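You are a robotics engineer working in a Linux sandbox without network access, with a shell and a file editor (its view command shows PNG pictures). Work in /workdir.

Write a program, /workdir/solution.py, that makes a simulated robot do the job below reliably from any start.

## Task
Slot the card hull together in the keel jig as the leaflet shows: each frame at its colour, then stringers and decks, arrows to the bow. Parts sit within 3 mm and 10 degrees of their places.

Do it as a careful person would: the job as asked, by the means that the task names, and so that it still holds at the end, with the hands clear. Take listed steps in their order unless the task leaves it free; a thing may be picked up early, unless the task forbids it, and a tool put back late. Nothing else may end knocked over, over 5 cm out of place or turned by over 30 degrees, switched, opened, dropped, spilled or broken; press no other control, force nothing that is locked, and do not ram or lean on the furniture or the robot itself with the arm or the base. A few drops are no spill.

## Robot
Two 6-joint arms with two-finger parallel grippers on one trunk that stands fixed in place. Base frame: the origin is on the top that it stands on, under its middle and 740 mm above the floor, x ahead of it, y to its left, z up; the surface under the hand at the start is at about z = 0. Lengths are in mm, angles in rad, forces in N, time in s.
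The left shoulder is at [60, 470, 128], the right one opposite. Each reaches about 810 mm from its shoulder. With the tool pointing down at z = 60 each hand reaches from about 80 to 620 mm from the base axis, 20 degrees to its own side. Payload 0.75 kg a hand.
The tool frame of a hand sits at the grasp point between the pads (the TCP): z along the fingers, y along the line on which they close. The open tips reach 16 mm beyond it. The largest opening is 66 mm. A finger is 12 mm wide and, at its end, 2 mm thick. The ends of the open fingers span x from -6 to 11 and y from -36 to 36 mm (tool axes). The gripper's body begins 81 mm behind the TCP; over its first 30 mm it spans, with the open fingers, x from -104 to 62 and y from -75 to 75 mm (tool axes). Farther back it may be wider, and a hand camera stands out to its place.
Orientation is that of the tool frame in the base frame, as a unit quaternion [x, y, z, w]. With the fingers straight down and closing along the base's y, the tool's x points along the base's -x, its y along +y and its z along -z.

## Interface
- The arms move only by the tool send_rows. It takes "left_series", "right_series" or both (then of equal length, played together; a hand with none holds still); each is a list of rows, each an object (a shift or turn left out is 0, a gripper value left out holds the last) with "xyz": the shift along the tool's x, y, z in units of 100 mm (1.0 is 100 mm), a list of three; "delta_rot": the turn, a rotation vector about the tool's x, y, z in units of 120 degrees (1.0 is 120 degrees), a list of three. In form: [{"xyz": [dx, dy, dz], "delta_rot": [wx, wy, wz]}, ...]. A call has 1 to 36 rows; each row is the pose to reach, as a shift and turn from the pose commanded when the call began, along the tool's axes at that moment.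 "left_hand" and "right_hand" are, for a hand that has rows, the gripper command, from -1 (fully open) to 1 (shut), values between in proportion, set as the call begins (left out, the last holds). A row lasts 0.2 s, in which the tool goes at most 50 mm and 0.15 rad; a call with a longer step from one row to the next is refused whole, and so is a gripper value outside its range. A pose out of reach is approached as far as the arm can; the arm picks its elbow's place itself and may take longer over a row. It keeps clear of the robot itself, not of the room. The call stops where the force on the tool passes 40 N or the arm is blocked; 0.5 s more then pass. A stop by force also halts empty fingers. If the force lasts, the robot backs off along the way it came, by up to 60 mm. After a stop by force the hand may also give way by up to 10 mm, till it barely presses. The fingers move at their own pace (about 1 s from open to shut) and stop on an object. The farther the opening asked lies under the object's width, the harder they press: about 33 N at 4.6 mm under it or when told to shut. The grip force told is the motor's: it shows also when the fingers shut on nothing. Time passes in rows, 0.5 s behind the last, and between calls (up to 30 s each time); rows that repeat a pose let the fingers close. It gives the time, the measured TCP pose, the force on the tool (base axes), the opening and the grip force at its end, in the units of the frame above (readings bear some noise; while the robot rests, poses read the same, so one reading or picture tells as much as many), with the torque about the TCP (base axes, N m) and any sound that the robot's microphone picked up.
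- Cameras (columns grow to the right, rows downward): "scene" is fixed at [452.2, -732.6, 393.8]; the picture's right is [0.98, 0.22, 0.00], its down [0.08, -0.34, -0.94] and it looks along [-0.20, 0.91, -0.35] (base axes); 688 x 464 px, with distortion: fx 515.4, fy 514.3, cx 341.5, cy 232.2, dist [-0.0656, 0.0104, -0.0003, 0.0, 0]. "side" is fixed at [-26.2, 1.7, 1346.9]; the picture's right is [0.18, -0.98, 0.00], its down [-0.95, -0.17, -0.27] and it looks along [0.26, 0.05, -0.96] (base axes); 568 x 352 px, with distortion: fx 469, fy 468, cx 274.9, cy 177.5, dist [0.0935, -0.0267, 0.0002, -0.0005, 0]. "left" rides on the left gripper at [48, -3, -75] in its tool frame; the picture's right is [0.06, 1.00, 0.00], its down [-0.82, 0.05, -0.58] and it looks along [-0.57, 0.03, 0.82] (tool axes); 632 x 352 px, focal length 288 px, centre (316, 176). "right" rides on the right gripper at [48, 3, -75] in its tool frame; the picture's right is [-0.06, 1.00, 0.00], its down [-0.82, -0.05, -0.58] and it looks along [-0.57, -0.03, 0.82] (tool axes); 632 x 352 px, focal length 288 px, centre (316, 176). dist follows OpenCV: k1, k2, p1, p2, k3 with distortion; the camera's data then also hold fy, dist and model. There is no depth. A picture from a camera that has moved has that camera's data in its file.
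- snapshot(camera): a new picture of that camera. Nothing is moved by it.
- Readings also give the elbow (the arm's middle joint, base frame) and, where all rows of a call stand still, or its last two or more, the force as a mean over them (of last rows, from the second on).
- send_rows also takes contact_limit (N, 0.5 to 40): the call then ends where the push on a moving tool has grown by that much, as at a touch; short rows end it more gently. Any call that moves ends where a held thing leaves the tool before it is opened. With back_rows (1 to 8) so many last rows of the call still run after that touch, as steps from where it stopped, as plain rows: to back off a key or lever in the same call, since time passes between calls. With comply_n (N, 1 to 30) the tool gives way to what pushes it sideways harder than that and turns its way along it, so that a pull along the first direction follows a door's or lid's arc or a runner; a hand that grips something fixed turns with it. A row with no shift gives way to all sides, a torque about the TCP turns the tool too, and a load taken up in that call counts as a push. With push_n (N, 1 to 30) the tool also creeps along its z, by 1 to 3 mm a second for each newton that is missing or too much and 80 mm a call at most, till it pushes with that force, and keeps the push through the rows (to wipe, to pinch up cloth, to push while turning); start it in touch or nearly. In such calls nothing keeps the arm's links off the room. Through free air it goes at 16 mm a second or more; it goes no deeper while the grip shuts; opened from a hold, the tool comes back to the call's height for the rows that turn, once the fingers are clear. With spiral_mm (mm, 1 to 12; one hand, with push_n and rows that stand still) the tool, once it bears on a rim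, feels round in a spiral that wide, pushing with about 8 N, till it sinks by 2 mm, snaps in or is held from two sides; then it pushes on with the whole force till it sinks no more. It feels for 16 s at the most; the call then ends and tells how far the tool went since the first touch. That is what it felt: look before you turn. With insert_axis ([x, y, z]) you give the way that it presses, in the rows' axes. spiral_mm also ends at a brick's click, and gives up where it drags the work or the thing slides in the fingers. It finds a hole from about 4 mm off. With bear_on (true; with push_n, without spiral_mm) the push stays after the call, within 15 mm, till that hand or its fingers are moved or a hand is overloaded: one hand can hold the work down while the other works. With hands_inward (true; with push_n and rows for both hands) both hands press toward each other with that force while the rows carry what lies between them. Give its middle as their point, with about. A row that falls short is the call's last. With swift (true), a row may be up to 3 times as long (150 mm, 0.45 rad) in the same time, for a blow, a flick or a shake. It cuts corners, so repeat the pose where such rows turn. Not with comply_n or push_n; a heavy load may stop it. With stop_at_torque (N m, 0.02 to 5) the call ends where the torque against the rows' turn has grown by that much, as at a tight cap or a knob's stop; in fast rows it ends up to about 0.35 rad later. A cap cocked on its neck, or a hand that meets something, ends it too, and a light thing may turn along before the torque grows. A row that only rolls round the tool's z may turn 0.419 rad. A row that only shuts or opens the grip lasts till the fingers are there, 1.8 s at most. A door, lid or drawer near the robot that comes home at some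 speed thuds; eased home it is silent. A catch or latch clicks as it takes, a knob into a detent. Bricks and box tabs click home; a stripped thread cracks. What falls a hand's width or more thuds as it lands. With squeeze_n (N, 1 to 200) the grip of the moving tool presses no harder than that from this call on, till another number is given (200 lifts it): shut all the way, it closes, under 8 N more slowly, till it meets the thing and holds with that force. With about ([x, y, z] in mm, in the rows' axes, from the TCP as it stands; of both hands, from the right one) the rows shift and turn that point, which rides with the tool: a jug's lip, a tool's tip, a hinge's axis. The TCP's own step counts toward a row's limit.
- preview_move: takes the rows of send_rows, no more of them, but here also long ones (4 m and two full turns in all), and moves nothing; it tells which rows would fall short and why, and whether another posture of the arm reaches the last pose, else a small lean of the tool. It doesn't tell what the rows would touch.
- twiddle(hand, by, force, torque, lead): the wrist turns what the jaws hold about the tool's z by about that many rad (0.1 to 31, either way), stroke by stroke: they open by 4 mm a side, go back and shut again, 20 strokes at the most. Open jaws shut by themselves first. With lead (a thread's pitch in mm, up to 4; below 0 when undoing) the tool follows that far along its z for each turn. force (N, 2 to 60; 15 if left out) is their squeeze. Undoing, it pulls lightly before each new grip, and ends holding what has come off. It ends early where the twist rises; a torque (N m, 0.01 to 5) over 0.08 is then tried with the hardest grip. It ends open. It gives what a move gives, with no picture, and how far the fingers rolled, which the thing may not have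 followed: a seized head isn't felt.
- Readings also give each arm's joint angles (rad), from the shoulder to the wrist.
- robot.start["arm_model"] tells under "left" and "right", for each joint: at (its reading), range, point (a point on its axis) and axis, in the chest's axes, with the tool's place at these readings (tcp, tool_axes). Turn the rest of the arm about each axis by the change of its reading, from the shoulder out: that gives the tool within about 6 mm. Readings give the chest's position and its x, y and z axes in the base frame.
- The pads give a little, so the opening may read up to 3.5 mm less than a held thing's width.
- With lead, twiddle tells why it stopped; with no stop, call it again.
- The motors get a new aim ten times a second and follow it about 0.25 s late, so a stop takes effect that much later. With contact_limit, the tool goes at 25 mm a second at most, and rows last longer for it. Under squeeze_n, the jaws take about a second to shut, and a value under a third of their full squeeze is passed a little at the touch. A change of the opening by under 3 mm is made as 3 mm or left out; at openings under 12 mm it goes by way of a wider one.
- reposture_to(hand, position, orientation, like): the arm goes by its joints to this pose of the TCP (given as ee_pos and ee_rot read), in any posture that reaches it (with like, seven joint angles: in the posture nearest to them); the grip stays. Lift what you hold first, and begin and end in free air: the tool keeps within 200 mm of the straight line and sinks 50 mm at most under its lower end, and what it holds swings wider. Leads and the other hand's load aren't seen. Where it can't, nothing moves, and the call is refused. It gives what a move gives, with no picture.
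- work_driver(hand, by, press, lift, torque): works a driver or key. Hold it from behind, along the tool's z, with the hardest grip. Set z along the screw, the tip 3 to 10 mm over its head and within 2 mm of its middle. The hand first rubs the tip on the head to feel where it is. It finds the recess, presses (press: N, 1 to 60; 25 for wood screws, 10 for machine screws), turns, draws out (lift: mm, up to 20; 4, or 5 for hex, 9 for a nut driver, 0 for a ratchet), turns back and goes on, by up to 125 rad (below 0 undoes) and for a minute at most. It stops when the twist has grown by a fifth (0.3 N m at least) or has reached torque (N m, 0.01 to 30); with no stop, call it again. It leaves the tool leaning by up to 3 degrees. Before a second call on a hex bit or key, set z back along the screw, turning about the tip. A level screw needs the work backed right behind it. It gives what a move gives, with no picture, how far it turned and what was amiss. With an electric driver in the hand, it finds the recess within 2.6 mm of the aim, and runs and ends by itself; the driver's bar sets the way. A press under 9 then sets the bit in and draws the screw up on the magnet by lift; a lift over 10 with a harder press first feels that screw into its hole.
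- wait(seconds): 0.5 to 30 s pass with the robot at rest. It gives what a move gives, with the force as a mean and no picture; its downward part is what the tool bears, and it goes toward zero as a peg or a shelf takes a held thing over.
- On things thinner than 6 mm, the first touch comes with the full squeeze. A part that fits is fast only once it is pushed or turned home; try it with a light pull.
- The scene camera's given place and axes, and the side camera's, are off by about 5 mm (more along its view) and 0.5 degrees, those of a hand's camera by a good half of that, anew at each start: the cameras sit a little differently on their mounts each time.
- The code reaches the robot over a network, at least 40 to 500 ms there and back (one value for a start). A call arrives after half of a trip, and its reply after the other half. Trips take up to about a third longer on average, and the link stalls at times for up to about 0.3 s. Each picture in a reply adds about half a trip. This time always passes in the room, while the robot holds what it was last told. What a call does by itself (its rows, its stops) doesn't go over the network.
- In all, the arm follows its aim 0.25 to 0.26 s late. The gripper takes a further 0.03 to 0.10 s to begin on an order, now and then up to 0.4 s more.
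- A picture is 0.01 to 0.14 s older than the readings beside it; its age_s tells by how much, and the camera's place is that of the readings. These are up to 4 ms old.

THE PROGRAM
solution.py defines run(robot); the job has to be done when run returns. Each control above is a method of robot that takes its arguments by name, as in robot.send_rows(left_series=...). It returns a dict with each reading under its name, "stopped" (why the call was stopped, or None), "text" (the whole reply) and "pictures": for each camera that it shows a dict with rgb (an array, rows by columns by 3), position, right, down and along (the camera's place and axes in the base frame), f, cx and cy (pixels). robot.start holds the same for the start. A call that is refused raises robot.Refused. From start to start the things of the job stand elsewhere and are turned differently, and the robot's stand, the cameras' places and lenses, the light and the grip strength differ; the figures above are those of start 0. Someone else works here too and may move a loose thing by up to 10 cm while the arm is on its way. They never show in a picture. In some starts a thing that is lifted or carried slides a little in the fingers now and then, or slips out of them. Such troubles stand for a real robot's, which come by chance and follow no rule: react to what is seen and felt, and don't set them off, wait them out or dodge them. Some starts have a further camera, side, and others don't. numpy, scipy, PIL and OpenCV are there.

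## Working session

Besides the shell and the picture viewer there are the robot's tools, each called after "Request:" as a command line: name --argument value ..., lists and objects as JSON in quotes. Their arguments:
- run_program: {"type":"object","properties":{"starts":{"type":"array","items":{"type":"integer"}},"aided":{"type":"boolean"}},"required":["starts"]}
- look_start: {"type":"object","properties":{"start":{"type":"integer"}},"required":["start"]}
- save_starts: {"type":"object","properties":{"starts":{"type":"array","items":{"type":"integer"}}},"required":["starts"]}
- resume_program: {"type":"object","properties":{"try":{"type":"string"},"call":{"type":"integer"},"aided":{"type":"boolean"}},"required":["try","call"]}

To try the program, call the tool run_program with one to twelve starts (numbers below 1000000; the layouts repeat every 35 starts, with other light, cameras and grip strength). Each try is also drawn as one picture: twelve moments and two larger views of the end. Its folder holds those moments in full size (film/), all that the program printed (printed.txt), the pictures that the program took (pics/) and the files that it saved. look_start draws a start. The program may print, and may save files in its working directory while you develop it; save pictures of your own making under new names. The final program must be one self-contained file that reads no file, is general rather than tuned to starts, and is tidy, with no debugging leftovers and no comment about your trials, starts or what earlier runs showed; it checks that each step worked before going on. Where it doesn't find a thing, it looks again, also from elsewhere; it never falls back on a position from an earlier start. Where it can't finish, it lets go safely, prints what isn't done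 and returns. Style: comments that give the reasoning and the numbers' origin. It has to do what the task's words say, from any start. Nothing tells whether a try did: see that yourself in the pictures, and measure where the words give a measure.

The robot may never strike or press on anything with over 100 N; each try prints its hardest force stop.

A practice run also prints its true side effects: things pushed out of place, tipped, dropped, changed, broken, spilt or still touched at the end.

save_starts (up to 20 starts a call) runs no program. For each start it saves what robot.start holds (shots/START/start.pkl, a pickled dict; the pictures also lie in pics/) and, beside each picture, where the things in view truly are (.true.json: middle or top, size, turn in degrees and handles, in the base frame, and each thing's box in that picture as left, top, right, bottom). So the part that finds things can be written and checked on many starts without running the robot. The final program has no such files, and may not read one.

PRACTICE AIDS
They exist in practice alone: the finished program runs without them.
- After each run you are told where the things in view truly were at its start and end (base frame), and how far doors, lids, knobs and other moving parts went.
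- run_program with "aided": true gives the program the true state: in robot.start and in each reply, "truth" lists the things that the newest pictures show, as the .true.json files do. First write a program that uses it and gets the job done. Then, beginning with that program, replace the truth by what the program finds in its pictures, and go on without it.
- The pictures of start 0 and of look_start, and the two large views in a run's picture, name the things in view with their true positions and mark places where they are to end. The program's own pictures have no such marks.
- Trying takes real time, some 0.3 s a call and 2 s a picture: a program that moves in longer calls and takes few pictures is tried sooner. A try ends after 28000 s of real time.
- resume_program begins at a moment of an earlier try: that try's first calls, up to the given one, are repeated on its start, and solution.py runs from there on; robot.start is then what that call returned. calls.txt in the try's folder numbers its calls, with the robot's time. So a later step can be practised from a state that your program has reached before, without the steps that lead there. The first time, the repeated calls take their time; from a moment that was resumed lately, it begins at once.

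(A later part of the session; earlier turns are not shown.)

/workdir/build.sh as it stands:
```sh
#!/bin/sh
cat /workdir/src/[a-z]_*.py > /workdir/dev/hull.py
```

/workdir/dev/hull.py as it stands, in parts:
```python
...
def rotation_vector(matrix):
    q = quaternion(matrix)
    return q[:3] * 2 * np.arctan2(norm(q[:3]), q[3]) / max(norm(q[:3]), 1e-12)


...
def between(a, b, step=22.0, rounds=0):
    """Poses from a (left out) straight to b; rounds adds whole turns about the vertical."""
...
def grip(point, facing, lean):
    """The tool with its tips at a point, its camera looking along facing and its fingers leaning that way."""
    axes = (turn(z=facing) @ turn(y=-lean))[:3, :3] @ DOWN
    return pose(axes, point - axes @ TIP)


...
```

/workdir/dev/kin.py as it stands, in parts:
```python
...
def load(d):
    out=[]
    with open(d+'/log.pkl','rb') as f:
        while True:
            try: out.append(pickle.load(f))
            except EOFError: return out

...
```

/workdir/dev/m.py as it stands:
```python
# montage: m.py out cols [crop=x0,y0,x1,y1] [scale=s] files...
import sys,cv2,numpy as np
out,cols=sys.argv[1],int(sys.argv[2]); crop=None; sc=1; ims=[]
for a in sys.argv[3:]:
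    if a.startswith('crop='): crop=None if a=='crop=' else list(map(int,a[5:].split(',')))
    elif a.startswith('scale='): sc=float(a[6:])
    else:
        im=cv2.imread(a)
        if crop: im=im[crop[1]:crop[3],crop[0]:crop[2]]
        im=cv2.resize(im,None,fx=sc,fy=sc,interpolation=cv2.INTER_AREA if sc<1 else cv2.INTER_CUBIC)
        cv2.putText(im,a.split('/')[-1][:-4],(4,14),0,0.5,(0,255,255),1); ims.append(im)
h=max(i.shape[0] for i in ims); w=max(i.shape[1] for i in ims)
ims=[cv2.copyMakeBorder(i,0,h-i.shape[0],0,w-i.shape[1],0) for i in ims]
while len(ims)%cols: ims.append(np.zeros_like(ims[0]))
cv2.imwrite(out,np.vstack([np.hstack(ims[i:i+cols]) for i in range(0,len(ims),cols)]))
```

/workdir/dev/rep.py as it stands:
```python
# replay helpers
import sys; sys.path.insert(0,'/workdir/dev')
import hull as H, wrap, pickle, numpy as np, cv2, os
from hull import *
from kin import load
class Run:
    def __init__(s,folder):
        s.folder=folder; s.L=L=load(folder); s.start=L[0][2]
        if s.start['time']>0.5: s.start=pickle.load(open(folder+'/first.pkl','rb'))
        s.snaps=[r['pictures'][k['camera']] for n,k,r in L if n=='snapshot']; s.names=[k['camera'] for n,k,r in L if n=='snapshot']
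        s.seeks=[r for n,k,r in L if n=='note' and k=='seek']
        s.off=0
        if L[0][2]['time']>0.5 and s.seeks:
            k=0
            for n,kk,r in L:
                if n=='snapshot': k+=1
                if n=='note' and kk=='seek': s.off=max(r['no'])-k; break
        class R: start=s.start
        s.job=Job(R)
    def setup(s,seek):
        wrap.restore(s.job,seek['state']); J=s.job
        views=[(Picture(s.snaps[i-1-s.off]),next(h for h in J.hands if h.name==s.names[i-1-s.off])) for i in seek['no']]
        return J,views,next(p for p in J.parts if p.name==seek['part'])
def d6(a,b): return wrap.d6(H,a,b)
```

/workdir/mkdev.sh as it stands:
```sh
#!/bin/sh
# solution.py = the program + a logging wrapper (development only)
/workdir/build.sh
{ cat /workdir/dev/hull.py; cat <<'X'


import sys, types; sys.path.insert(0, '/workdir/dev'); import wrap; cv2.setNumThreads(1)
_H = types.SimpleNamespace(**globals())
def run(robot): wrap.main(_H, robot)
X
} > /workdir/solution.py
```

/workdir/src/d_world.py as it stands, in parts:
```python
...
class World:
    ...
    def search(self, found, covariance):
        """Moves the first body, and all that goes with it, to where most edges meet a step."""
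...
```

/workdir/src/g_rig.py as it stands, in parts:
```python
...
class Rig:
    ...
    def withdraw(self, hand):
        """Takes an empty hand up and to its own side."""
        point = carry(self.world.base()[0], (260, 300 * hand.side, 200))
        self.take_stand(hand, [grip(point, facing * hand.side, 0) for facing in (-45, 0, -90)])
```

```bash
cd /workdir; cut -c1-210 runs/010_start5/printed.txt | grep -v "^END" | awk '/SET_IN/{f=1} /LET_GO/{c=6} f{print} c{c--; if(!c)f=0}' | head -90; grep -n -A14 "INSPECT.*middle" runs/010_start5/printed.txt | cut -c1-200; python - <<'E'
import sys; sys.path.insert(0,'/workdir/dev')
from kin import load
for n,k,r in load('/workdir/runs/010_start5'):
    if isinstance(r,dict) and 'out of reach' in r.get('text',''): print(r['text']); break
E
```

```text
SET_IN [c399] left bow deck
   537.9 c400 l  3 to [-117.7  151.   101.6] miss [-0.1  0.3 -0.1  0.1  0.   0.2] open 22.6 grip 13.9 F [ 1. -0.  7.]
      see 153r 154l 0.67/439 0.74/346 0.2s (0.1 0.0) (0.1 0.0) | hull [ 0.2  0.1 -0.1  0.1] | bow 0.77/75 0.79/161 by [ 0.  0. -0. -0.  0. -0.] off [ 0.7  0.6 13.3  0.2 -0.   0.2]
   540.5 c403 l  5 to [-117.7  151.    89.7] miss [ 0.1 -2.1  4.9 -0.3 -0.3 -0.2] open 22.6 grip 14.1 F [ 3. -2. 20.]
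FEEL_IN [c403] left bow deck  
   547.4 c404 l 31 to [-117.7  151.    90.7] miss [-0.3 -1.8  3.3 -0.5 -0.3  0.2] open 22.6 grip 14.0 F [-1.  0. 15.]
   548.6 c405 l  3 to [-117.7  151.    89.7] miss [ 0.  -2.   4.3 -0.6 -0.4  0.1] open 22.6 grip 14.7 F [-0.  0. 18.]
      see 155r 156l 0.67/418 0.75/397 0.2s (0.3 0.0) (0.2 0.0) | hull [ 0.3 -0.2 -0.1  0.2] | bow 0.75/73 0.78/170 by [-0.1  0.3  1.9  0.6  0.6 -0. ] off [ 1.1 -1.4  7.6  0.2 -0.1  0.1]
   550.6 c408 l  2 to [-117.5  150.6   99.9] miss [-1.2 -1.3  2.1  0.   0.3  0.1] open 22.6 grip 14.3 F [ -0.   1. -10.]
      see 157r 158l 0.67/422 0.75/366 0.2s (0.1 0.0) (0.1 0.0) | hull [ 0.3  0.1 -0.1 -0.1] | bow 0.76/75 0.79/164 by [-0.   0.  -0.   0.   0.1  0.1] off [-0.1 -1.7 15.8  0.3  0.8  0.1]
   552.4 c411 l  2 to [-118.   150.9  100. ] miss [-0.8 -1.1  1.6 -0.   0.2  0.1] open 22.6 grip 14.6 F [  9. -12.   2.]
   554.1 c412 l  5 to [-118.   150.9   88. ] miss [-0.2 -1.4 -0.2 -0.2  0.1  0.2] open 22.6 grip 14.1 F [-0. -2.  7.]
   555.2 c413 l  2 to [-118.   150.9   85. ] miss [ 0.1 -1.6  1.  -0.3  0.   0.2] open 22.6 grip 14.3 F [ 0. -3. 12.]
      see 159r 160l 0.68/409 0.74/406 0.2s (0.2 0.0) (0.3 0.1) | hull [ 0.3 -0.7 -0.1  0.7] | bow 0.70/64 0.80/151 by [ 0.   0.1  0.2  0.3  0.  -0.1] off [ 0.4 -0.5 -0.3  0.2 -0.9  0.1]
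LET_GO [c415] left bow deck keel
   557.9 c416 l  6 to [-116.9  149.6   86.5] miss [-0.2  0.2 -0.5 -0.1 -0.1 -0.1] open 35.9 grip 0.1 F [-0.  3. -4.]
   559.2 c417 l  3 to [-117.   149.8  101. ] miss [-0.5  0.3 -0.   0.   0.1 -0. ] open 35.9 grip 0.0 F [  1.   0. -10.]
   560.3 c418 l  2 to [-117.5  150.1  113.7] miss [-0.4  0.6  0.7  0.1 -0.  -0.1] open 35.9 grip 0.2 F [ -0.   0. -11.]
      see 161r 162l 0.67/425 0.75/373 0.2s (0.2 0.0) (0.4 0.1) | hull [ 0.2 -0.7 -0.  -0. ] | bow 0.76/78 0.84/145 by [-0.3 -0.2  0.8 -0.2  0.9 -0.2] off [ 0.1 -0.6  0.5  0.  -0.  -0.1]
FIT_IN [c420] fore deck
SET_IN [c437] left fore deck
   595.5 c438 l  2 to [-117.8   42.7  103.6] miss [-1.2  0.1 -3.1  0.2  0.   0.2] open 23.4 grip 11.6 F [  7. -15.   1.]
      see 169r 170l 0.61/447 0.72/419 0.2s (0.1 0.0) (0.3 0.1) | hull [-0.1 -0.4 -0.   0.3] | fore 0.76/84 0.78/150 by [-0. -0. -0. -0. -0.  0.] off [-1.7  1.6 10.2  0.2  0.3  0.3]
   597.4 c441 l  2 to [-117.7   42.8  103.6] miss [ 0.8  1.6 -2.1  0.3 -0.1 -0. ] open 23.4 grip 12.0 F [ 0.  1. -6.]
   598.9 c442 l  4 to [-117.7   42.8   91.6] miss [-0.1 -0.9  0.4 -0.   0.1  0.2] open 23.4 grip 11.9 F [ 2. -3.  7.]
   600.1 c443 l  2 to [-117.7   42.8   88.6] miss [ 1.3 -1.1  1.6 -0.2 -0.2 -0.1] open 23.4 grip 12.1 F [ 4. -8. 13.]
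      see 171r 172l 0.62/446 0.71/402 0.2s (0.1 0.0) (0.3 0.0) | hull [-0.1 -0.3 -0.   1.3] | fore 0.80/81 0.77/136 by [-0.1 -0.   0.1  0.   0.3  0.1] off [-0.2  0.3 -0.1 -0.1 -0.7  0.1]
LET_GO [c445] left fore deck keel
   602.9 c446 l  6 to [-116.9   43.3   90.4] miss [ 0.2 -0.6 -0.9 -0.  -0.1 -0.1] open 36.3 grip 0.1 F [-1. -0. -4.]
   604.1 c447 l  3 to [-116.6   42.6  104.5] miss [ 0.  -0.1  0.6  0.1  0.  -0.1] open 36.3 grip 0.0 F [ 1. -3. -6.]
   605.2 c448 l  2 to [-116.6   42.6  113.8] miss [-0.2  0.1 -0.1 -0.2  0.  -0. ] open 36.3 grip 0.1 F [ -1.  -0. -12.]
      see 173r 174l 0.61/438 0.72/384 0.2s (0.0 0.0) (0.3 0.1) | hull [-0.2 -0.2 -0.   0.3] | fore 0.81/83 0.83/124 by [-0.   0.1  0.   0.   0.4 -0.1] off [-0.2  0.4 -0.1 -0.1 -0.2  0. ]
FIT_IN [c450] middle deck
SET_IN [c466] right middle deck
   638.1 c467 r  2 to [-118.2  -53.4  101.3] miss [ 0.2 -2.  -7.  -0.5  0.3  0.1] open 23.4 grip 11.9 F [-1. -3. -0.]
      see 181l 182r 0.69/400 0.70/369 0.2s (0.2 0.1) (0.4 0.2) | hull [-0.2 -0.3 -0.  -0.4] | middle 0.70/46 0.70/176 by [ 0.1 -0.1  0.3 -0.5 -0.4  0.1] off [ 0.7 -1.9  6.4 -0.8  0.3  0.2]
   640.0 c470 r  2 to [-118.6  -53.7  101.1] miss [ 0.2  0.1 -3.1 -0.3  0.1  0.2] open 23.4 grip 12.0 F [-0.  0. -7.]
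   641.5 c471 r  4 to [-118.6  -53.7   89.1] miss [-0.2  0.5  1.3  0.2  0.1  0.3] open 23.4 grip 11.4 F [ 8. 25.  2.]
   642.7 c472 r  3 to [-118.6  -53.7   86.1] miss [-0.4  0.8  2.3  0.3 -0.2  0.1] open 23.4 grip 12.3 F [ 5. 13. 14.]
      see 183l 184r 0.70/381 0.70/352 0.2s (0.3 0.1) (0.2 0.1) | hull [-0.2  0.1 -0.  -0.4] | middle 0.65/26 0.70/160 by [-0.  -0.3  0.1 -1.5  0.2  0.1] off [-0.2  0.2  0.5 -0.9 -0.2  0.1]
LET_GO [c474] right middle deck keel
   645.4 c475 r  6 to [-118.9  -53.    88.5] miss [-0.8 -0.7 -0.4 -0.4  0.2 -0.2] open 36.3 grip 0.1 F [ -3. -12.  -5.]
   646.7 c476 r  3 to [-119.7  -53.8  103.1] miss [-0.8 -0.4  0.7 -0.3  0.2  0.2] open 36.3 grip 0.1 F [ 3. 11. -4.]
   647.8 c477 r  2 to [-120.5  -54.1  113. ] miss [ 0.1  0.1 -0.3  0.2 -0.1 -0. ] open 36.3 grip 0.1 F [-0. -2. -9.]
      see 185l 186r 0.70/425 0.70/400 0.2s (0.1 0.0) (0.3 0.1) | hull [-0.2 -0.1 -0.   0. ] | middle 0.78/57 0.73/138 by [-0.   0.  -0.1 -0.1  0.  -0.2] off [-0.2  0.2  0.4 -1.  -0.2 -0. ]
FIT_IN [c479] stern deck
153:INSPECT [c450] middle deck
154-   608.6 c451 r  9 to [-181.1 -322.6  142.6] miss [ 0.5  0.2  1.1  0.4 -0.  -0.3] open 65.5 grip 0.0 F [ 4. 11.  2.]
155-      see 175r 0.67/272 0.0s (0.6 0.2)
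156-      spot middle deck 0.72 [-182.2 -279.3    0. ] -155
157-      see 175r 0.69/253 0.1s (0.2 0.0) | middle 0.74/125 by [-0.4 -0.7 -0.1 -0.   0.  -1.2] at [-182.1 -278.5   -0.1] -156.1
158-      see 175r 0.69/249 0.1s (0.2 0.1) | middle 0.77/133 by [ 0.4  0.7 -0.1 -0.  -0.  -1.4] at [-182.1 -278.5   -0.1] 23.8
159-      see 175r 0.69/253 0.1s (0.2 0.1) | middle 0.77/137 by [ 0.4  0.7 -0.1 -0.  -0.  -1.4] at [-182.1 -278.4   -0.1] 23.7
160-      see 175r 0.69/251 0.1s (0.0 0.0) | middle 0.32/126 by [-5.5 -3.7  0.1 -0.   0.  -0.7] at [-187.9 -275.8    0.1] -65.6
161-      see 175r 0.69/247 0.1s (0.1 0.0) | middle 0.29/125 by [-4.6  3.8  0.1  0.  -0.  -0.6] at [-183.6 -285.1    0.1] 114.5
162-      ->  at [-182.1 -278.5   -0.1] -156.1 bonus 0.11
163-   611.6 c453 l  7 to [-115.4  141.4  225.9] miss [-0.7 -0.5  1.5 -0.1 -0.5  0.1] open 65.9 grip 0.1 F [  8. -10.   4.]
164-PICK [c453] right middle deck  grasp [0.  0.  8.5] z [-0.0, -0.17, -0.98]
165-   618.4 c454 r 29 to [-179.6 -283.9  103. ] miss [-0.6 -0.6 -0.3  0.2 -0.2 -0. ] open 65.5 grip 0.0 F [ 5. 11.  1.]
166-      see 176r 0.80/123 0.1s (0.8 0.2) | middle 0.71/169 by [-0.3 -0.1  0.  -0.5  0.2 -0.2] at [-181.8 -278.3   -0.1] -156.3
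167-   620.6 c456 r  6 to [-179.4 -284.    48.4] miss [-0.7 -1.1  0.1 -0.2  0.  -0.2] open 41.7 grip 0.1 F [1. 1. 7.]
time: 669.2
left_ee_pos: [144.5, 323.4, 55.2]
left_ee_rot: [-0.088, 0.996, 0.0, 0.014]
left_force: [-0.9, -1.0, 8.5]
left_wrist_torque: [0.33, 0.15, -0.01]
left_opening: 42.1
left_grip_force: 0.1
left_joint angles: [1.08, -0.464, 0.0, 2.63, -0.031, 0.969, 1.272]
left_elbow: [22.0, 542.2, 423.1]
left hand out of reach, approached as far as the arm can: row 5 (row 5: the arm would meet the robot's body; short by 4.0 mm and 0.0 rad)
right_ee_pos: [217.6, -286.3, 185.8]
right_ee_rot: [0.673, -0.663, -0.22, -0.243]
right_force: [5.5, 3.4, 0.2]
right_wrist_torque: [-0.04, -0.06, -0.06]
right_opening: 65.9
right_grip_force: 0.0
right_joint angles: [0.377, -0.634, 0.0, 2.414, 0.668, 1.15, -1.426]
right_elbow: [-61.0, -517.9, 404.8]
left joints allow a turn about the tool's z of: [4.189, -1.745]
chest position: [0.0, -0.0, 127.9]
chest axes: [[1.0, 0.0, 0.0], [0.0, 1.0, 0.0], [0.0, 0.0, 1.0]]
```

```bash
cd /workdir; cat > dev/pic.py <<'E'
# pic.py folder out cols scale no... : raw pictures by my numbering
from rep import *
import sys
R=Run(sys.argv[1]); ims=[]
for a in sys.argv[5:]:
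    no,*crop=a.split(':'); im=R.snaps[int(no)-1-R.off]['rgb'][:,:,::-1]
    if crop: x0,y0,x1,y1=map(int,crop[0].split(',')); im=im[y0:y1,x0:x1]
    im=cv2.resize(im,None,fx=float(sys.argv[4]),fy=float(sys.argv[4]),interpolation=cv2.INTER_CUBIC); cv2.putText(im,no,(4,14),0,.5,(0,255,255),1); ims.append(im)
cols=int(sys.argv[3]); h=max(i.shape[0] for i in ims); w=max(i.shape[1] for i in ims)
ims=[cv2.copyMakeBorder(i,0,h-i.shape[0],0,w-i.shape[1],0) for i in ims]
while len(ims)%cols: ims.append(np.zeros_like(ims[0]))
cv2.imwrite(sys.argv[2],np.vstack([np.hstack(ims[i:i+cols]) for i in range(0,len(ims),cols)]))
E
cd runs/010_start5/ov; python /workdir/dev/m.py /workdir/v/a.png 2 crop=300,0,1000,500 175_right.jpg 176_right.jpg 177_right.jpg 186_right.jpg 198_left.jpg 197_left.jpg
```

```text
(no output)
```

View /workdir/v/a.png

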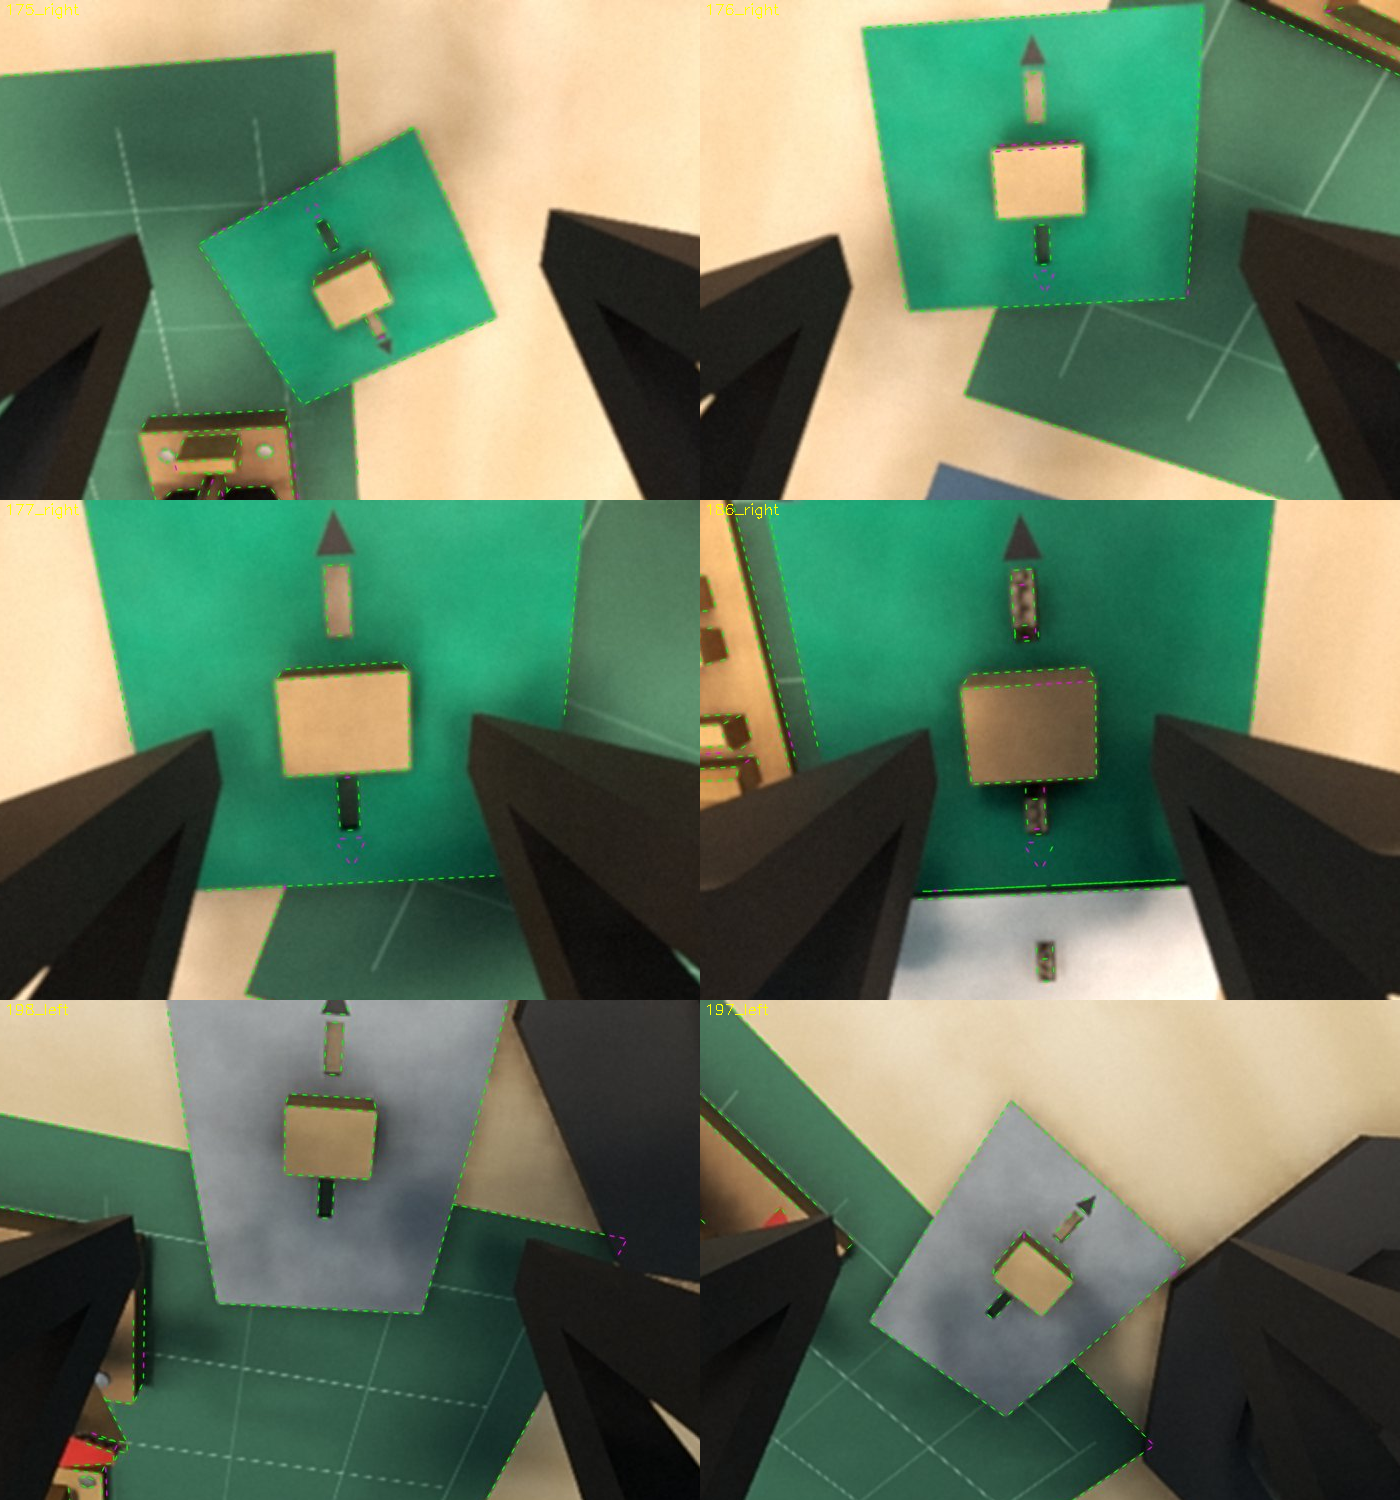

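```bash
cd /workdir; cat > dev/trial0.py <<'E'
import re,pickle
res=[]
hand=job.hands[0]; job.withdraw(job.hands[1]); job.withdraw(hand)
def rows(ms):
    return [dict(xyz=(m[:3,3]/100).tolist(),delta_rot=(np.degrees(rotation_vector(m[:3,:3]))/120).tolist()) for m in [inv(hand.sent)@a for a in ms]]
first=True
for cname,c,bearing in (('foot',(60,470),-60),('mast',(0,0),50)):
  u=np.array([np.cos(np.radians(bearing)),np.sin(np.radians(bearing))])
  for lean in (-30,-15,0,15,30):
    for facing in range(-180,180,30):
        def at(r,z): return grip(np.r_[c+u*r,z],bearing+facing,lean)
        a=at(280,90); ms=between(hand.sent,a,400)[3::4]+[a,at(280,8.5),at(40,8.5)]
        try: t=robot.preview_move(left_series=rows(ms))['text']
        except robot.Refused as e: t='refused '+str(e)
        if first: print(t); first=False
        res.append((cname,bearing,lean,facing,len(ms),t))
pickle.dump(res,open('res.pkl','wb'))
E
./mkdev.sh
```

```text
(no output)
```

Request:
run_program --starts '[5]'

```text
start 5: the program ran to its end; ended at 30 s after 124 calls; force stops 0; side effects: none; picture: runs/011_start5/film.png
truly, at the start (base frame, mm): keel middle [473.0, 75.0, 36.0], turned -90.0 degrees; red frame middle [335.0, 30.0, 31.0], turned -90.0 degrees; orange frame middle [335.0, 190.0, 31.0], turned -90.0 degrees; yellow frame middle [335.0, -50.0, 31.0], turned -90.0 degrees; green frame middle [335.0, 110.0, 31.0], turned -90.0 degrees; teal frame middle [335.0, 230.0, 31.0], turned -90.0 degrees; blue frame middle [335.0, -90.0, 31.0], turned -90.0 degrees; purple frame middle [335.0, 150.0, 31.0], turned -90.0 degrees; pink frame middle [335.0, -10.0, 31.0], turned -90.0 degrees; black frame middle [335.0, 70.0, 31.0], turned -90.0 degrees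; stringer middle [409.0, 70.0, 14.0], turned -90.0 degrees; stringer middle [441.0, 70.0, 14.0], turned -90.0 degrees; bow deck middle [357.0, -222.0, 10.0], turned 157.0 degrees; fore deck middle [377.0, 471.0, 10.0], turned -110.0 degrees; middle deck middle [153.0, -208.0, 10.0], turned -66.0 degrees; stern deck middle [149.0, 327.0, 10.0], turned 8.0 degrees
truly, at the end (base frame, mm): keel middle [473.0, 75.0, 36.0], turned -90.0 degrees; red frame middle [335.0, 30.0, 31.0], turned -90.0 degrees; orange frame middle [335.0, 190.0, 31.0], turned -90.0 degrees; yellow frame middle [335.0, -50.0, 31.0], turned -90.0 degrees; green frame middle [335.0, 110.0, 31.0], turned -90.0 degrees; teal frame middle [335.0, 230.0, 31.0], turned -90.0 degrees; blue frame middle [335.0, -90.0, 31.0], turned -90.0 degrees; purple frame middle [335.0, 150.0, 31.0], turned -90.0 degrees; pink frame middle [335.0, -10.0, 31.0], turned -90.0 degrees; black frame middle [335.0, 70.0, 31.0], turned -90.0 degrees; stringer middle [409.0, 70.0, 14.0], turned -90.0 degrees; stringer middle [441.0, 70.0, 14.0], turned -90.0 degrees; bow deck middle [357.0, -222.0, 10.0], turned 157.0 degrees; fore deck middle [377.0, 471.0, 10.0], turned -110.0 degrees; middle deck middle [153.0, -208.0, 10.0], turned -66.0 degrees; stern deck middle [149.0, 327.0, 10.0], turned 8.0 degrees
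      see 0f 0.71/463 0.6s
      see 0l 0.66/542 0.5s (8.7 3.8)
      see 0r 0.65/480 0.5s (7.0 1.8)
     5.6 c2 r 10 to [ -68.9 -366.4  215. ] miss [-0.7  1.4 -0.2  0.   0.  -0.1] open 65.9 grip 0.0 F [9. 8. 4.]
     8.8 c4 l  8 to [-67.6 228.9 215.9] miss [ 2.1 -0.3  0.5  0.2 -0.1  0.2] open 65.9 grip 0.1 F [10. -9.  7.]
left hand would fall short: row 9, 10 (row 9: the arm would meet the robot's body; short by 20.0 mm and 0.017 rad; no clear posture reaches the last pose from here)
END keel [468.3  73.9  36.3] off [256.   -0.1  -8.    0.   -0.3   0. ]
END red frame [330.6  28.7  31.3] off [-137.9 -189.9   -2.    -0.     0.3   -0. ]
END orange frame [330.2 188.7  31.1] off [-137.9   12.1   -2.    -0.     0.3   -0. ]
END yellow frame [330.8 -51.3  31.4] off [-138.  -185.9   -2.    -0.     0.3   -0. ]
END green frame [330.4 108.7  31.2] off [-138.    16.1   -2.    -0.     0.3   -0. ]
END teal frame [330.1 228.7  31. ] off [-138.   178.1   -2.    -0.     0.3   -0. ]
END blue frame [330.9 -91.3  31.5] off [-138.   -99.9   -1.9   -0.     0.3   -0. ]
END purple frame [330.3 148.7  31.1] off [-138.   182.1   -1.9   -0.     0.3   -0. ]
END pink frame [330.7 -11.3  31.4] off [-138.1   64.1   -1.9   -0.     0.3   -0. ]
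END black frame [330.5  68.7  31.3] off [-138.1  186.1   -1.9   -0.     0.3   -0. ]
END far stringer [404.5  68.8  14.3] off [-85.8  39.1 -36.1  -0.    0.3  -0. ]
END near stringer [436.5  68.9  14.3] off [ -9.8  39.1 -35.8  -0.    0.3  -0. ]
real 53 cpu 2 sim 8.8
```

```bash
cd /workdir; mv dev/trial0.py dev/trial0_preview.py; python - <<'E'
import pickle,re
for c,b,lean,f,n,t in pickle.load(open('runs/011_start5/res.pkl','rb')):
    t=t.replace('left hand would fall short: ','').replace("the arm would meet the robot's body",'BODY').replace('no clear posture reaches the last pose from here','')
    print(c,lean,f,n,t[:130])
E
python - <<'E'
import pickle
s=pickle.load(open('/workdir/shots/5/start.pkl','rb')); print(s['arm_model']['left'])
E
```

```text
foot -30 -180 10 row 9, 10 (row 9: BODY; short by 20.0 mm and 0.017 rad; )
foot -30 -150 10 row 10 (row 10: BODY; short by 204.0 mm and 0.0 rad; )
foot -30 -120 9 row 9 (row 9: BODY; short by 163.0 mm and 0.0 rad; )
foot -30 -90 8 row 8 (row 8: BODY; short by 128.0 mm and 0.0 rad; )
foot -30 -60 6 row 6 (row 6: BODY; short by 106.0 mm and 0.0 rad; )
foot -30 -30 5 row 5 (row 5: BODY; short by 77.0 mm and 0.0 rad; )
foot -30 0 4 row 4 (row 4: BODY; short by 67.0 mm and 0.0 rad; )
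foot -30 30 4 row 4 (row 4: BODY; short by 89.0 mm and 0.0 rad; )
foot -30 60 5 row 5 (row 5: BODY; short by 117.0 mm and 0.0 rad; )
foot -30 90 6 row 6 (row 6: BODY; short by 141.0 mm and 0.0 rad; )
foot -30 120 7 row 7 (row 7: BODY; short by 172.0 mm and 0.0 rad; )
foot -30 150 9 row 9 (row 9: BODY; short by 211.0 mm and 0.0 rad; )
foot -15 -180 10 row 8, 9, 10 (row 8: joint 6 at its end (1 is at the shoulder); short by 3.0 mm and 0.035 rad; )
foot -15 -150 10 row 10 (row 10: BODY; short by 143.0 mm and 0.0 rad; )
foot -15 -120 9 row 9 (row 9: BODY; short by 141.0 mm and 0.0 rad; )
foot -15 -90 8 row 8 (row 8: BODY; short by 131.0 mm and 0.0 rad; )
foot -15 -60 6 row 6 (row 6: BODY; short by 117.0 mm and 0.0 rad; )
foot -15 -30 5 row 5 (row 5: BODY; short by 91.0 mm and 0.0 rad; )
foot -15 0 4 row 4 (row 4: BODY; short by 77.0 mm and 0.0 rad; )
foot -15 30 4 row 4 (row 4: BODY; short by 103.0 mm and 0.0 rad; )
foot -15 60 5 row 5 (row 5: BODY; short by 128.0 mm and 0.0 rad; )
foot -15 90 6 row 6 (row 6: BODY; short by 137.0 mm and 0.0 rad; )
foot -15 120 7 row 7 (row 7: BODY; short by 150.0 mm and 0.0 rad; )
foot -15 150 9 row 9 (row 9: BODY; short by 135.0 mm and 0.0 rad; )
foot 0 -180 10 row 8, 9, 10 (row 8: joint 6 at its end (1 is at the shoulder); short by 5.0 mm and 0.052 rad; )
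foot 0 -150 10 row 10 (row 10: BODY; short by 127.0 mm and 0.0 rad; )
foot 0 -120 9 row 9 (row 9: BODY; short by 137.0 mm and 0.0 rad; )
foot 0 -90 7 row 7 (row 7: BODY; short by 134.0 mm and 0.0 rad; )
foot 0 -60 6 row 6 (row 6: BODY; short by 135.0 mm and 0.0 rad; )
foot 0 -30 5 row 5 (row 5: BODY; short by 108.0 mm and 0.0 rad; )
foot 0 0 4 row 4 (row 4: BODY; short by 93.0 mm and 0.0 rad; )
foot 0 30 3 row 3 (row 3: BODY; short by 124.0 mm and 0.0 rad; )
foot 0 60 5 row 5 (row 5: BODY; short by 136.0 mm and 0.0 rad; )
foot 0 90 6 row 6 (row 6: BODY; short by 135.0 mm and 0.0 rad; )
foot 0 120 7 row 7 (row 7: BODY; short by 135.0 mm and 0.0 rad; )
foot 0 150 9 row 9 (row 9: BODY; short by 111.0 mm and 0.0 rad; )
foot 15 -180 10 row 8, 9, 10 (row 8: joint 6 at its end (1 is at the shoulder); short by 5.0 mm and 0.087 rad; )
foot 15 -150 10 row 10 (row 10: BODY; short by 108.0 mm and 0.0 rad; )
foot 15 -120 9 row 9 (row 9: BODY; short by 130.0 mm and 0.0 rad; )
foot 15 -90 8 row 8 (row 8: BODY; short by 133.0 mm and 0.0 rad; )
foot 15 -60 6 row 6 (row 6: BODY; short by 147.0 mm and 0.0 rad; )
foot 15 -30 5 row 5 (row 5: BODY; short by 142.0 mm and 0.0 rad; )
foot 15 0 4 row 4 (row 4: BODY; short by 150.0 mm and 0.0 rad; )
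foot 15 30 4 row 4 (row 4: BODY; short by 138.0 mm and 0.0 rad; )
foot 15 60 5 row 5 (row 5: BODY; short by 141.0 mm and 0.0 rad; )
foot 15 90 6 row 6 (row 6: BODY; short by 135.0 mm and 0.0 rad; )
foot 15 120 7 row 7 (row 7: BODY; short by 118.0 mm and 0.0 rad; )
foot 15 150 9 row 9 (row 9: BODY; short by 96.0 mm and 0.0 rad; )
foot 30 -180 10 row 8, 9, 10 (row 8: joint 6 at its end (1 is at the shoulder); short by 6.0 mm and 0.105 rad; )
foot 30 -150 10 row 10 (row 10: BODY; short by 92.0 mm and 0.0 rad; )
foot 30 -120 9 row 9 (row 9: BODY; short by 118.0 mm and 0.0 rad; )
foot 30 -90 8 row 8 (row 8: BODY; short by 138.0 mm and 0.0 rad; )
foot 30 -60 6 row 6 (row 6: BODY; short by 167.0 mm and 0.0 rad; )
foot 30 -30 5 row 5 (row 5: BODY; short by 164.0 mm and 0.0 rad; )
foot 30 0 4 row 4 (row 4: BODY; short by 175.0 mm and 0.0 rad; )
foot 30 30 4 row 4 (row 4: BODY; short by 161.0 mm and 0.0 rad; )
foot 30 60 5 row 5 (row 5: BODY; short by 159.0 mm and 0.0 rad; )
foot 30 90 6 row 6 (row 6: BODY; short by 133.0 mm and 0.0 rad; )
foot 30 120 7 row 7 (row 7: BODY; short by 105.0 mm and 0.0 rad; )
foot 30 150 9 row 9 (row 9: BODY; short by 80.0 mm and 0.0 rad; )
mast -30 -180 7 row 7 (row 7: BODY; short by 162.0 mm and 0.0 rad; )
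mast -30 -150 6 row 6 (row 6: BODY; short by 91.0 mm and 0.0 rad; )
mast -30 -120 5 row 5 (row 5: BODY; short by 89.0 mm and 0.0 rad; )
mast -30 -90 4 row 4 (row 4: BODY; short by 66.0 mm and 0.0 rad; )
mast -30 -60 5 row 5 (row 5: BODY; short by 44.0 mm and 0.0 rad; )
mast -30 -30 6 row 6 (row 6: BODY; short by 24.0 mm and 0.0 rad; )
mast -30 0 7 every row is in reach
mast -30 30 8 row 8 (row 8: BODY; short by 24.0 mm and 0.0 rad; )
mast -30 60 10 row 10 (row 10: joint 6 at its end (1 is at the shoulder); short by 206.0 mm and 0.017 rad; )
mast -30 90 11 row 11 (row 11: BODY; short by 67.0 mm and 0.0 rad; )
mast -30 120 9 row 9 (row 9: BODY; short by 90.0 mm and 0.0 rad; )
mast -30 150 8 row 8 (row 8: BODY; short by 91.0 mm and 0.0 rad; )
mast -15 -180 7 row 7 (row 7: BODY; short by 133.0 mm and 0.0 rad; )
mast -15 -150 5 row 5 (row 5: BODY; short by 58.0 mm and 0.0 rad; )
mast -15 -120 4 row 4 (row 4: BODY; short by 80.0 mm and 0.0 rad; )
mast -15 -90 4 row 4 (row 4: BODY; short by 66.0 mm and 0.0 rad; )
mast -15 -60 4 row 4 (row 4: BODY; short by 54.0 mm and 0.0 rad; )
mast -15 -30 6 row 6 (row 6: BODY; short by 30.0 mm and 0.0 rad; )
mast -15 0 7 row 7 (row 7: BODY; short by 6.0 mm and 0.0 rad; )
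mast -15 30 8 row 8 (row 8: BODY; short by 28.0 mm and 0.0 rad; )
mast -15 60 9 row 9 (row 9: joint 6 at its end (1 is at the shoulder); short by 218.0 mm and 0.017 rad; )
mast -15 90 11 row 11 (row 11: BODY; short by 67.0 mm and 0.0 rad; )
mast -15 120 9 row 9 (row 9: BODY; short by 79.0 mm and 0.0 rad; )
mast -15 150 8 row 8 (row 8: BODY; short by 60.0 mm and 0.0 rad; )
mast 0 -180 7 row 7 (row 7: BODY; short by 90.0 mm and 0.0 rad; )
mast 0 -150 5 row 5 (row 5: BODY; short by 42.0 mm and 0.0 rad; )
mast 0 -120 4 row 4 (row 4: BODY; short by 68.0 mm and 0.0 rad; )
mast 0 -90 3 row 3 (row 3: BODY; short by 65.0 mm and 0.0 rad; )
mast 0 -60 4 row 4 (row 4: BODY; short by 65.0 mm and 0.0 rad; )
mast 0 -30 5 row 5 (row 5: BODY; short by 35.0 mm and 0.0 rad; )
mast 0 0 7 row 7 (row 7: BODY; short by 43.0 mm and 0.0 rad; )
mast 0 30 8 row 8 (row 8: BODY; short by 38.0 mm and 0.0 rad; )
mast 0 60 9 row 9 (row 9: joint 6 at its end (1 is at the shoulder); short by 229.0 mm and 0.017 rad; )
mast 0 90 11 row 11 (row 11: BODY; short by 68.0 mm and 0.0 rad; )
mast 0 120 9 row 9 (row 9: BODY; short by 66.0 mm and 0.0 rad; )
mast 0 150 8 row 8 (row 8: BODY; short by 62.0 mm and 0.0 rad; )
mast 15 -180 7 row 7 (row 7: BODY; short by 44.0 mm and 0.0 rad; )
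mast 15 -150 5 row 5 (row 5: BODY; short by 30.0 mm and 0.0 rad; )
mast 15 -120 4 row 4 (row 4: BODY; short by 60.0 mm and 0.0 rad; )
mast 15 -90 3 row 3 (row 3: BODY; short by 65.0 mm and 0.0 rad; )
mast 15 -60 4 row 4 (row 4: BODY; short by 76.0 mm and 0.0 rad; )
mast 15 -30 6 row 6 (row 6: BODY; short by 51.0 mm and 0.0 rad; )
mast 15 0 7 row 7 (row 7: BODY; short by 77.0 mm and 0.0 rad; )
mast 15 30 8 row 8 (row 8: BODY; short by 52.0 mm and 0.0 rad; )
mast 15 60 9 row 9 (row 9: joint 6 at its end (1 is at the shoulder); short by 241.0 mm and 0.017 rad; )
mast 15 90 11 row 11 (row 11: BODY; short by 67.0 mm and 0.0 rad; )
mast 15 120 9 row 9 (row 9: BODY; short by 59.0 mm and 0.0 rad; )
mast 15 150 8 row 8 (row 8: BODY; short by 42.0 mm and 0.0 rad; )
mast 30 -180 7 row 7 (row 7: BODY; short by 4.0 mm and 0.0 rad; ; it does with the tool turned by [-0.489, 0.0, 0.192] rad about the base axes)
mast 30 -150 6 row 6 (row 6: BODY; short by 21.0 mm and 0.0 rad; )
mast 30 -120 4 row 4 (row 4: BODY; short by 51.0 mm and 0.0 rad; )
mast 30 -90 4 row 4 (row 4: BODY; short by 65.0 mm and 0.0 rad; )
mast 30 -60 5 row 5 (row 5: BODY; short by 87.0 mm and 0.0 rad; )
mast 30 -30 6 row 6 (row 6: BODY; short by 79.0 mm and 0.0 rad; )
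mast 30 0 7 row 7 (row 7: BODY; short by 98.0 mm and 0.0 rad; )
mast 30 30 8 row 8 (row 8: BODY; short by 76.0 mm and 0.0 rad; )
mast 30 60 9 row 8, 9 (row 8: joint 6 at its end (1 is at the shoulder); short by 51.0 mm and 0.017 rad; )
mast 30 90 11 row 11 (row 11: BODY; short by 67.0 mm and 0.0 rad; )
mast 30 120 9 row 9 (row 9: BODY; short by 51.0 mm and 0.0 rad; )
mast 30 150 8 row 8 (row 8: BODY; short by 27.0 mm and 0.0 rad; )
{'at': [0.89605, 0.24801, 0.0, 1.26885, 0.00035, 1.63869, 0.89605], 'range': [[-3.05433, 3.05433], [-1.81514, 1.22173], [0.0, 0.0], [0.03491, 3.10669], [-3.05433, 3.05433], [-1.8326, 2.19911], [-3.05433, 3.05433]], 'point': [[60.0, 470.0, -48.0], [60.0, 470.0, 0.0], [60.0, 470.0, 0.0], [142.1, 367.4, 276.2], [266.8, 211.5, 287.0], [329.2, 133.5, 292.4], [328.3, 134.6, 187.7]], 'axis': [[0.0, 0.0, -1.0], [0.7808, 0.6248, 0.0], [0.0, 0.0, 0.0], [0.7808, 0.6248, 0.0], [-0.6238, 0.7797, -0.0539], [0.7808, 0.6247, -0.0004], [0.009, -0.0106, 0.9999]], 'slides': [False, False, False, False, False, False, False], 'tcp': [327.5, 135.6, 92.7], 'tool_axes': [[-1.0, -0.001, 0.0082], [-0.0009, 0.9999, 0.0106], [-0.0082, 0.0106, -0.9999]]}
```

```bash
cd /workdir; sed -n '164,185p' runs/010_start5/printed.txt | cut -c1-200; cat dev/jl.py | head -30; grep -h "miss" runs/007_*/printed.txt runs/010*/printed.txt | python -c "
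import sys,re,numpy as np
z=[]
for l in sys.stdin:
    m=re.search(r'miss \[(.*?)\]',l); v=list(map(float,m.group(1).split())); z.append(v[2])
z=np.array(z); print(len(z),[(t,int((z<-t).sum())) for t in (1,2,3,4,5,6)])"; grep -h "miss" runs/007_*/printed.txt | awk -F'miss \\[' '{split($2,a," "); if (a[3]+0<-3.5) print}' | cut -c1-150 | head -20
```

```text
PICK [c453] right middle deck  grasp [0.  0.  8.5] z [-0.0, -0.17, -0.98]
   618.4 c454 r 29 to [-179.6 -283.9  103. ] miss [-0.6 -0.6 -0.3  0.2 -0.2 -0. ] open 65.5 grip 0.0 F [ 5. 11.  1.]
      see 176r 0.80/123 0.1s (0.8 0.2) | middle 0.71/169 by [-0.3 -0.1  0.  -0.5  0.2 -0.2] at [-181.8 -278.3   -0.1] -156.3
   620.6 c456 r  6 to [-179.4 -284.    48.4] miss [-0.7 -1.1  0.1 -0.2  0.  -0.2] open 41.7 grip 0.1 F [1. 1. 7.]
      see 177r 0.82/89 0.1s (0.4 0.3) | middle 0.74/156 by [-0.1 -0.3  0.4  0.1  0.  -0.1] at [-181.9 -278.     0.3] -156.4
   622.6 c458 r  5 to [-179.5 -283.6   23.8] miss [ 0.1 -0.5 -1.3  0.  -0.2 -0.2] open 41.7 grip 0.0 F [2. 2. 8.]
      see 178r 0.83/60 0.0s (0.4 0.1)
   624.9 c460 r  6 to [-179.1 -284.1   22.7] miss [-0.4 -0.8 -0.4  0.2  0.1  0.1] open 23.4 grip 12.0 F [-3. -3.  1.]
   626.5 c461 r  5 to [-179.5 -284.9   47.3] miss [ 0.7  1.7 -0.2 -0.  -0.1  0.3] open 23.4 grip 12.5 F [ -1.  -1. -11.]
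   628.4 c462 r  6 to [-178.8 -283.2  112.9] miss [-0.2  1.8  1.3  0.2  0.1  0.2] open 23.4 grip 11.6 F [ -1.   1. -10.]
   635.1 c463 r 29 to [-117.8  -53.6  110.3] miss [-0.  -1.1 -2.  -0.2  0.3 -0. ] open 23.4 grip 12.7 F [ -6. -26.  -6.]
   636.1 c464 l  1 to [-115.4  141.4  225.9] miss [-0.4  0.4 -0.4 -0.2  0.1 -0.2] open 65.9 grip 0.0 F [-8.  6. -9.]
      see 179l 180r 0.70/442 0.70/340 0.2s (0.8 0.2) (0.6 0.3) | hull [-0.2 -0.   0.  -0.1] | middle 0.74/55 0.70/176 by [ 0.  -0.  -0.1  0.1 -0.1 -0. ] off [ 1.2 -1.2 20.4 -0.1  0.5  0.1]
SET_IN [c466] right middle deck
   638.1 c467 r  2 to [-118.2  -53.4  101.3] miss [ 0.2 -2.  -7.  -0.5  0.3  0.1] open 23.4 grip 11.9 F [-1. -3. -0.]
      see 181l 182r 0.69/400 0.70/369 0.2s (0.2 0.1) (0.4 0.2) | hull [-0.2 -0.3 -0.  -0.4] | middle 0.70/46 0.70/176 by [ 0.1 -0.1  0.3 -0.5 -0.4  0.1] off [ 0.7 -1.9  6.4 -0.8  0.3  0.2]
   640.0 c470 r  2 to [-118.6  -53.7  101.1] miss [ 0.2  0.1 -3.1 -0.3  0.1  0.2] open 23.4 grip 12.0 F [-0.  0. -7.]
   641.5 c471 r  4 to [-118.6  -53.7   89.1] miss [-0.2  0.5  1.3  0.2  0.1  0.3] open 23.4 grip 11.4 F [ 8. 25.  2.]
   642.7 c472 r  3 to [-118.6  -53.7   86.1] miss [-0.4  0.8  2.3  0.3 -0.2  0.1] open 23.4 grip 12.3 F [ 5. 13. 14.]
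      see 183l 184r 0.70/381 0.70/352 0.2s (0.3 0.1) (0.2 0.1) | hull [-0.2  0.1 -0.  -0.4] | middle 0.65/26 0.70/160 by [-0.  -0.3  0.1 -1.5  0.2  0.1] off [-0.2  0.2  0.5 -0.9 -0.2  0.1]
LET_GO [c474] right middle deck keel
   645.4 c475 r  6 to [-118.9  -53.    88.5] miss [-0.8 -0.7 -0.4 -0.4  0.2 -0.2] open 36.3 grip 0.1 F [ -3. -12.  -5.]
# joint log: commanded and read joints for each call
from hull import *; from kin import load; import sys,pickle
np.set_printoptions(suppress=True,linewidth=220,precision=1)
def joint_log(d):
    L=load(d); st=L[0][2]; w=World(); H={n:Hand(w,n,st) for n in('left','right')}; sent={}; out=[]; c=0
    for n,k,r in L[1:]:
        if n=='note': continue
        c+=1
        if n=='snapshot' or 'refused' in r: continue
        for name,h in H.items():
            q0=h.q.copy(); h.take(r); rows=None
            if n=='reposture_to' and k['hand']==name: sent[name]=pose(from_quaternion(k['orientation']),k['position']); rows=[sent[name]]
            elif name+'_series' in k and sent.get(name) is not None:
                rows=[sent[name]@pose(rotation(np.radians(120)*np.array(x['delta_rot'])),100*np.array(x['xyz'])) for x in k[name+'_series']]; sent[name]=rows[-1]
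            if rows is not None:
                if r['stopped'] or 'out of reach' in r['text']: sent[name]=None; continue
                qs=[]; q=q0
                for m in rows:
                    q=h.chain.inverse(m,q); qs.append(q)
                    if q is None: break
                if q is None: continue
                out.append(dict(c=c,name=name,q0=q0,qc=np.array(qs),q=h.q.copy(),t=r['time'],F=np.array(r[name+'_force']),play=h.chain.play(h.q),chain=h.chain,k=k,read=h.read))
            elif norm(h.q-q0)>0: out.append(dict(c=c,name=name,idle=True,q0=q0,q=h.q.copy(),t=r['time']))
    return out
if __name__=='__main__':
    for o in joint_log(sys.argv[1])[int(sys.argv[2]):int(sys.argv[3])]:
        if o.get('idle'): print('    idle',o['c'],o['name'][0],1000*(o['q']-o['q0'])); continue
        m,h=o['play']; print(o['c'],o['name'][0],len(o['qc']),'moved',1000*(o['q']-o['q0']),'e-mid',1000*(o['q']-o['qc'][-1]-m),'half',(1000*h[1]).round(1),'F',o['F'].round())
1199 [(1, 184), (2, 37), (3, 10), (4, 5), (5, 1), (6, 1)]
   363.0 c281 r  6 to [-20.9  -1.4 143.4] miss [-1.2 -0.5 -4.7 -0.2  0.3  0. ] open 2.7 F [ -8. -25.  -5.]
   392.8 c286 r 32 to [-132.  -143.7   89.2] miss [-0.4 -1.1 -4.8 -0.5  0.3 -0.1] open 2.9 F [-1. -5.  0.]
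   465.8 c285 r  5 to [-18.  -0.  61.] miss [ 0.  -0.9 -4.2 -0.3  0.3  0.1] open 22.1 F [ 2. 10.  4.]
```

```bash
cd /workdir/dev; python - <<'E'
from jl import *
np.set_printoptions(suppress=True,linewidth=220,precision=1)
import kin,jl
L=load('../runs/010_start5'); first=pickle.load(open('../runs/010_start5/first.pkl','rb'))
# patch: start from first and anchor unknown
rows=[(n,k,r) for n,k,r in L if n!='note']
c=356
for n,k,r in rows[1:]:
    c+=1
    if 461<=c<=472 and n=='send_rows':
        print(c,[ (kk,len(v),np.round(np.array(v[0]['xyz'])*100,1),np.round(np.array(v[-1]['xyz'])*100,1)) for kk,v in k.items() if 'series' in kk],r['time'],r['right_ee_pos'],r['right_joint angles'],r['right_force'])
    elif 461<=c<=472: print(c,n,k,np.round(r['pictures'][k['camera']]['position'],1))
E
```

```text
461 [('right_series', 5, array([  3.7,   2.8, -11.1]), array([  6.8,   3.4, -29.8]))] 626.5 [154.6, -209.4, 47.5] [1.133, -0.148, 0.0, 2.405, 0.187, 0.745, 2.128] [-0.8, -1.3, -11.3]
462 [('right_series', 6, array([  3.7,   1.8, -12.6]), array([ 13. ,   3.9, -64.9]))] 628.4 [154.9, -207.7, 114.7] [1.133, -0.279, 0.0, 2.269, 0.15, 1.007, 2.185] [-0.7, 0.9, -10.2]
463 [('right_series', 30, array([3.4, 2.4, 4.3]), array([176.3, 148.5,  56.1]))] 635.1 [214.7, 20.7, 107.8] [1.288, 0.724, 0.0, 0.876, -0.059, 1.688, -0.304] [-6.4, -26.0, -5.9]
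464 [('left_series', 1, array([-3.1,  4.7,  4.4]), array([-3.1,  4.7,  4.4]))] 636.1 [214.6, 20.9, 107.9] [1.288, 0.724, 0.0, 0.874, -0.059, 1.688, -0.304] [-7.5, -25.8, -5.3]
465 snapshot {'camera': 'left'} [214.  291.6 265.5]
466 snapshot {'camera': 'right'} [211.8 -14.6 189.9]
467 [('right_series', 2, array([-0.9,  1.9, 13.8]), array([-0.9,  1.9, 13.8]))] 638.1 [213.7, 20.1, 93.4] [1.292, 0.724, 0.0, 0.922, -0.065, 1.641, -0.298] [-1.3, -3.3, -0.3]
468 snapshot {'camera': 'left'} [214.3 291.6 266. ]
469 snapshot {'camera': 'right'} [210.3 -15.2 175.9]
470 [('right_series', 2, array([  1.2,  -0.4, -26. ]), array([  1.2,  -0.4, -26. ]))] 640.0 [213.2, 21.7, 97.4] [1.293, 0.717, 0.0, 0.92, -0.065, 1.637, -0.298] [-0.1, 0.4, -6.7]
471 [('right_series', 4, array([ 1.5,  0. , 10.5]), array([ 0.7,  0.8, 16.4]))] 641.5 [212.7, 22.1, 89.8] [1.293, 0.716, 0.0, 0.949, -0.063, 1.604, -0.298] [7.5, 25.4, 2.5]
472 [('right_series', 3, array([-0.9,  0. , 21.8]), array([-0.9, -0.1, 24. ]))] 642.7 [212.5, 22.4, 87.8] [1.297, 0.71, 0.0, 0.963, -0.066, 1.59, -0.291] [5.1, 13.4, 13.5]
```

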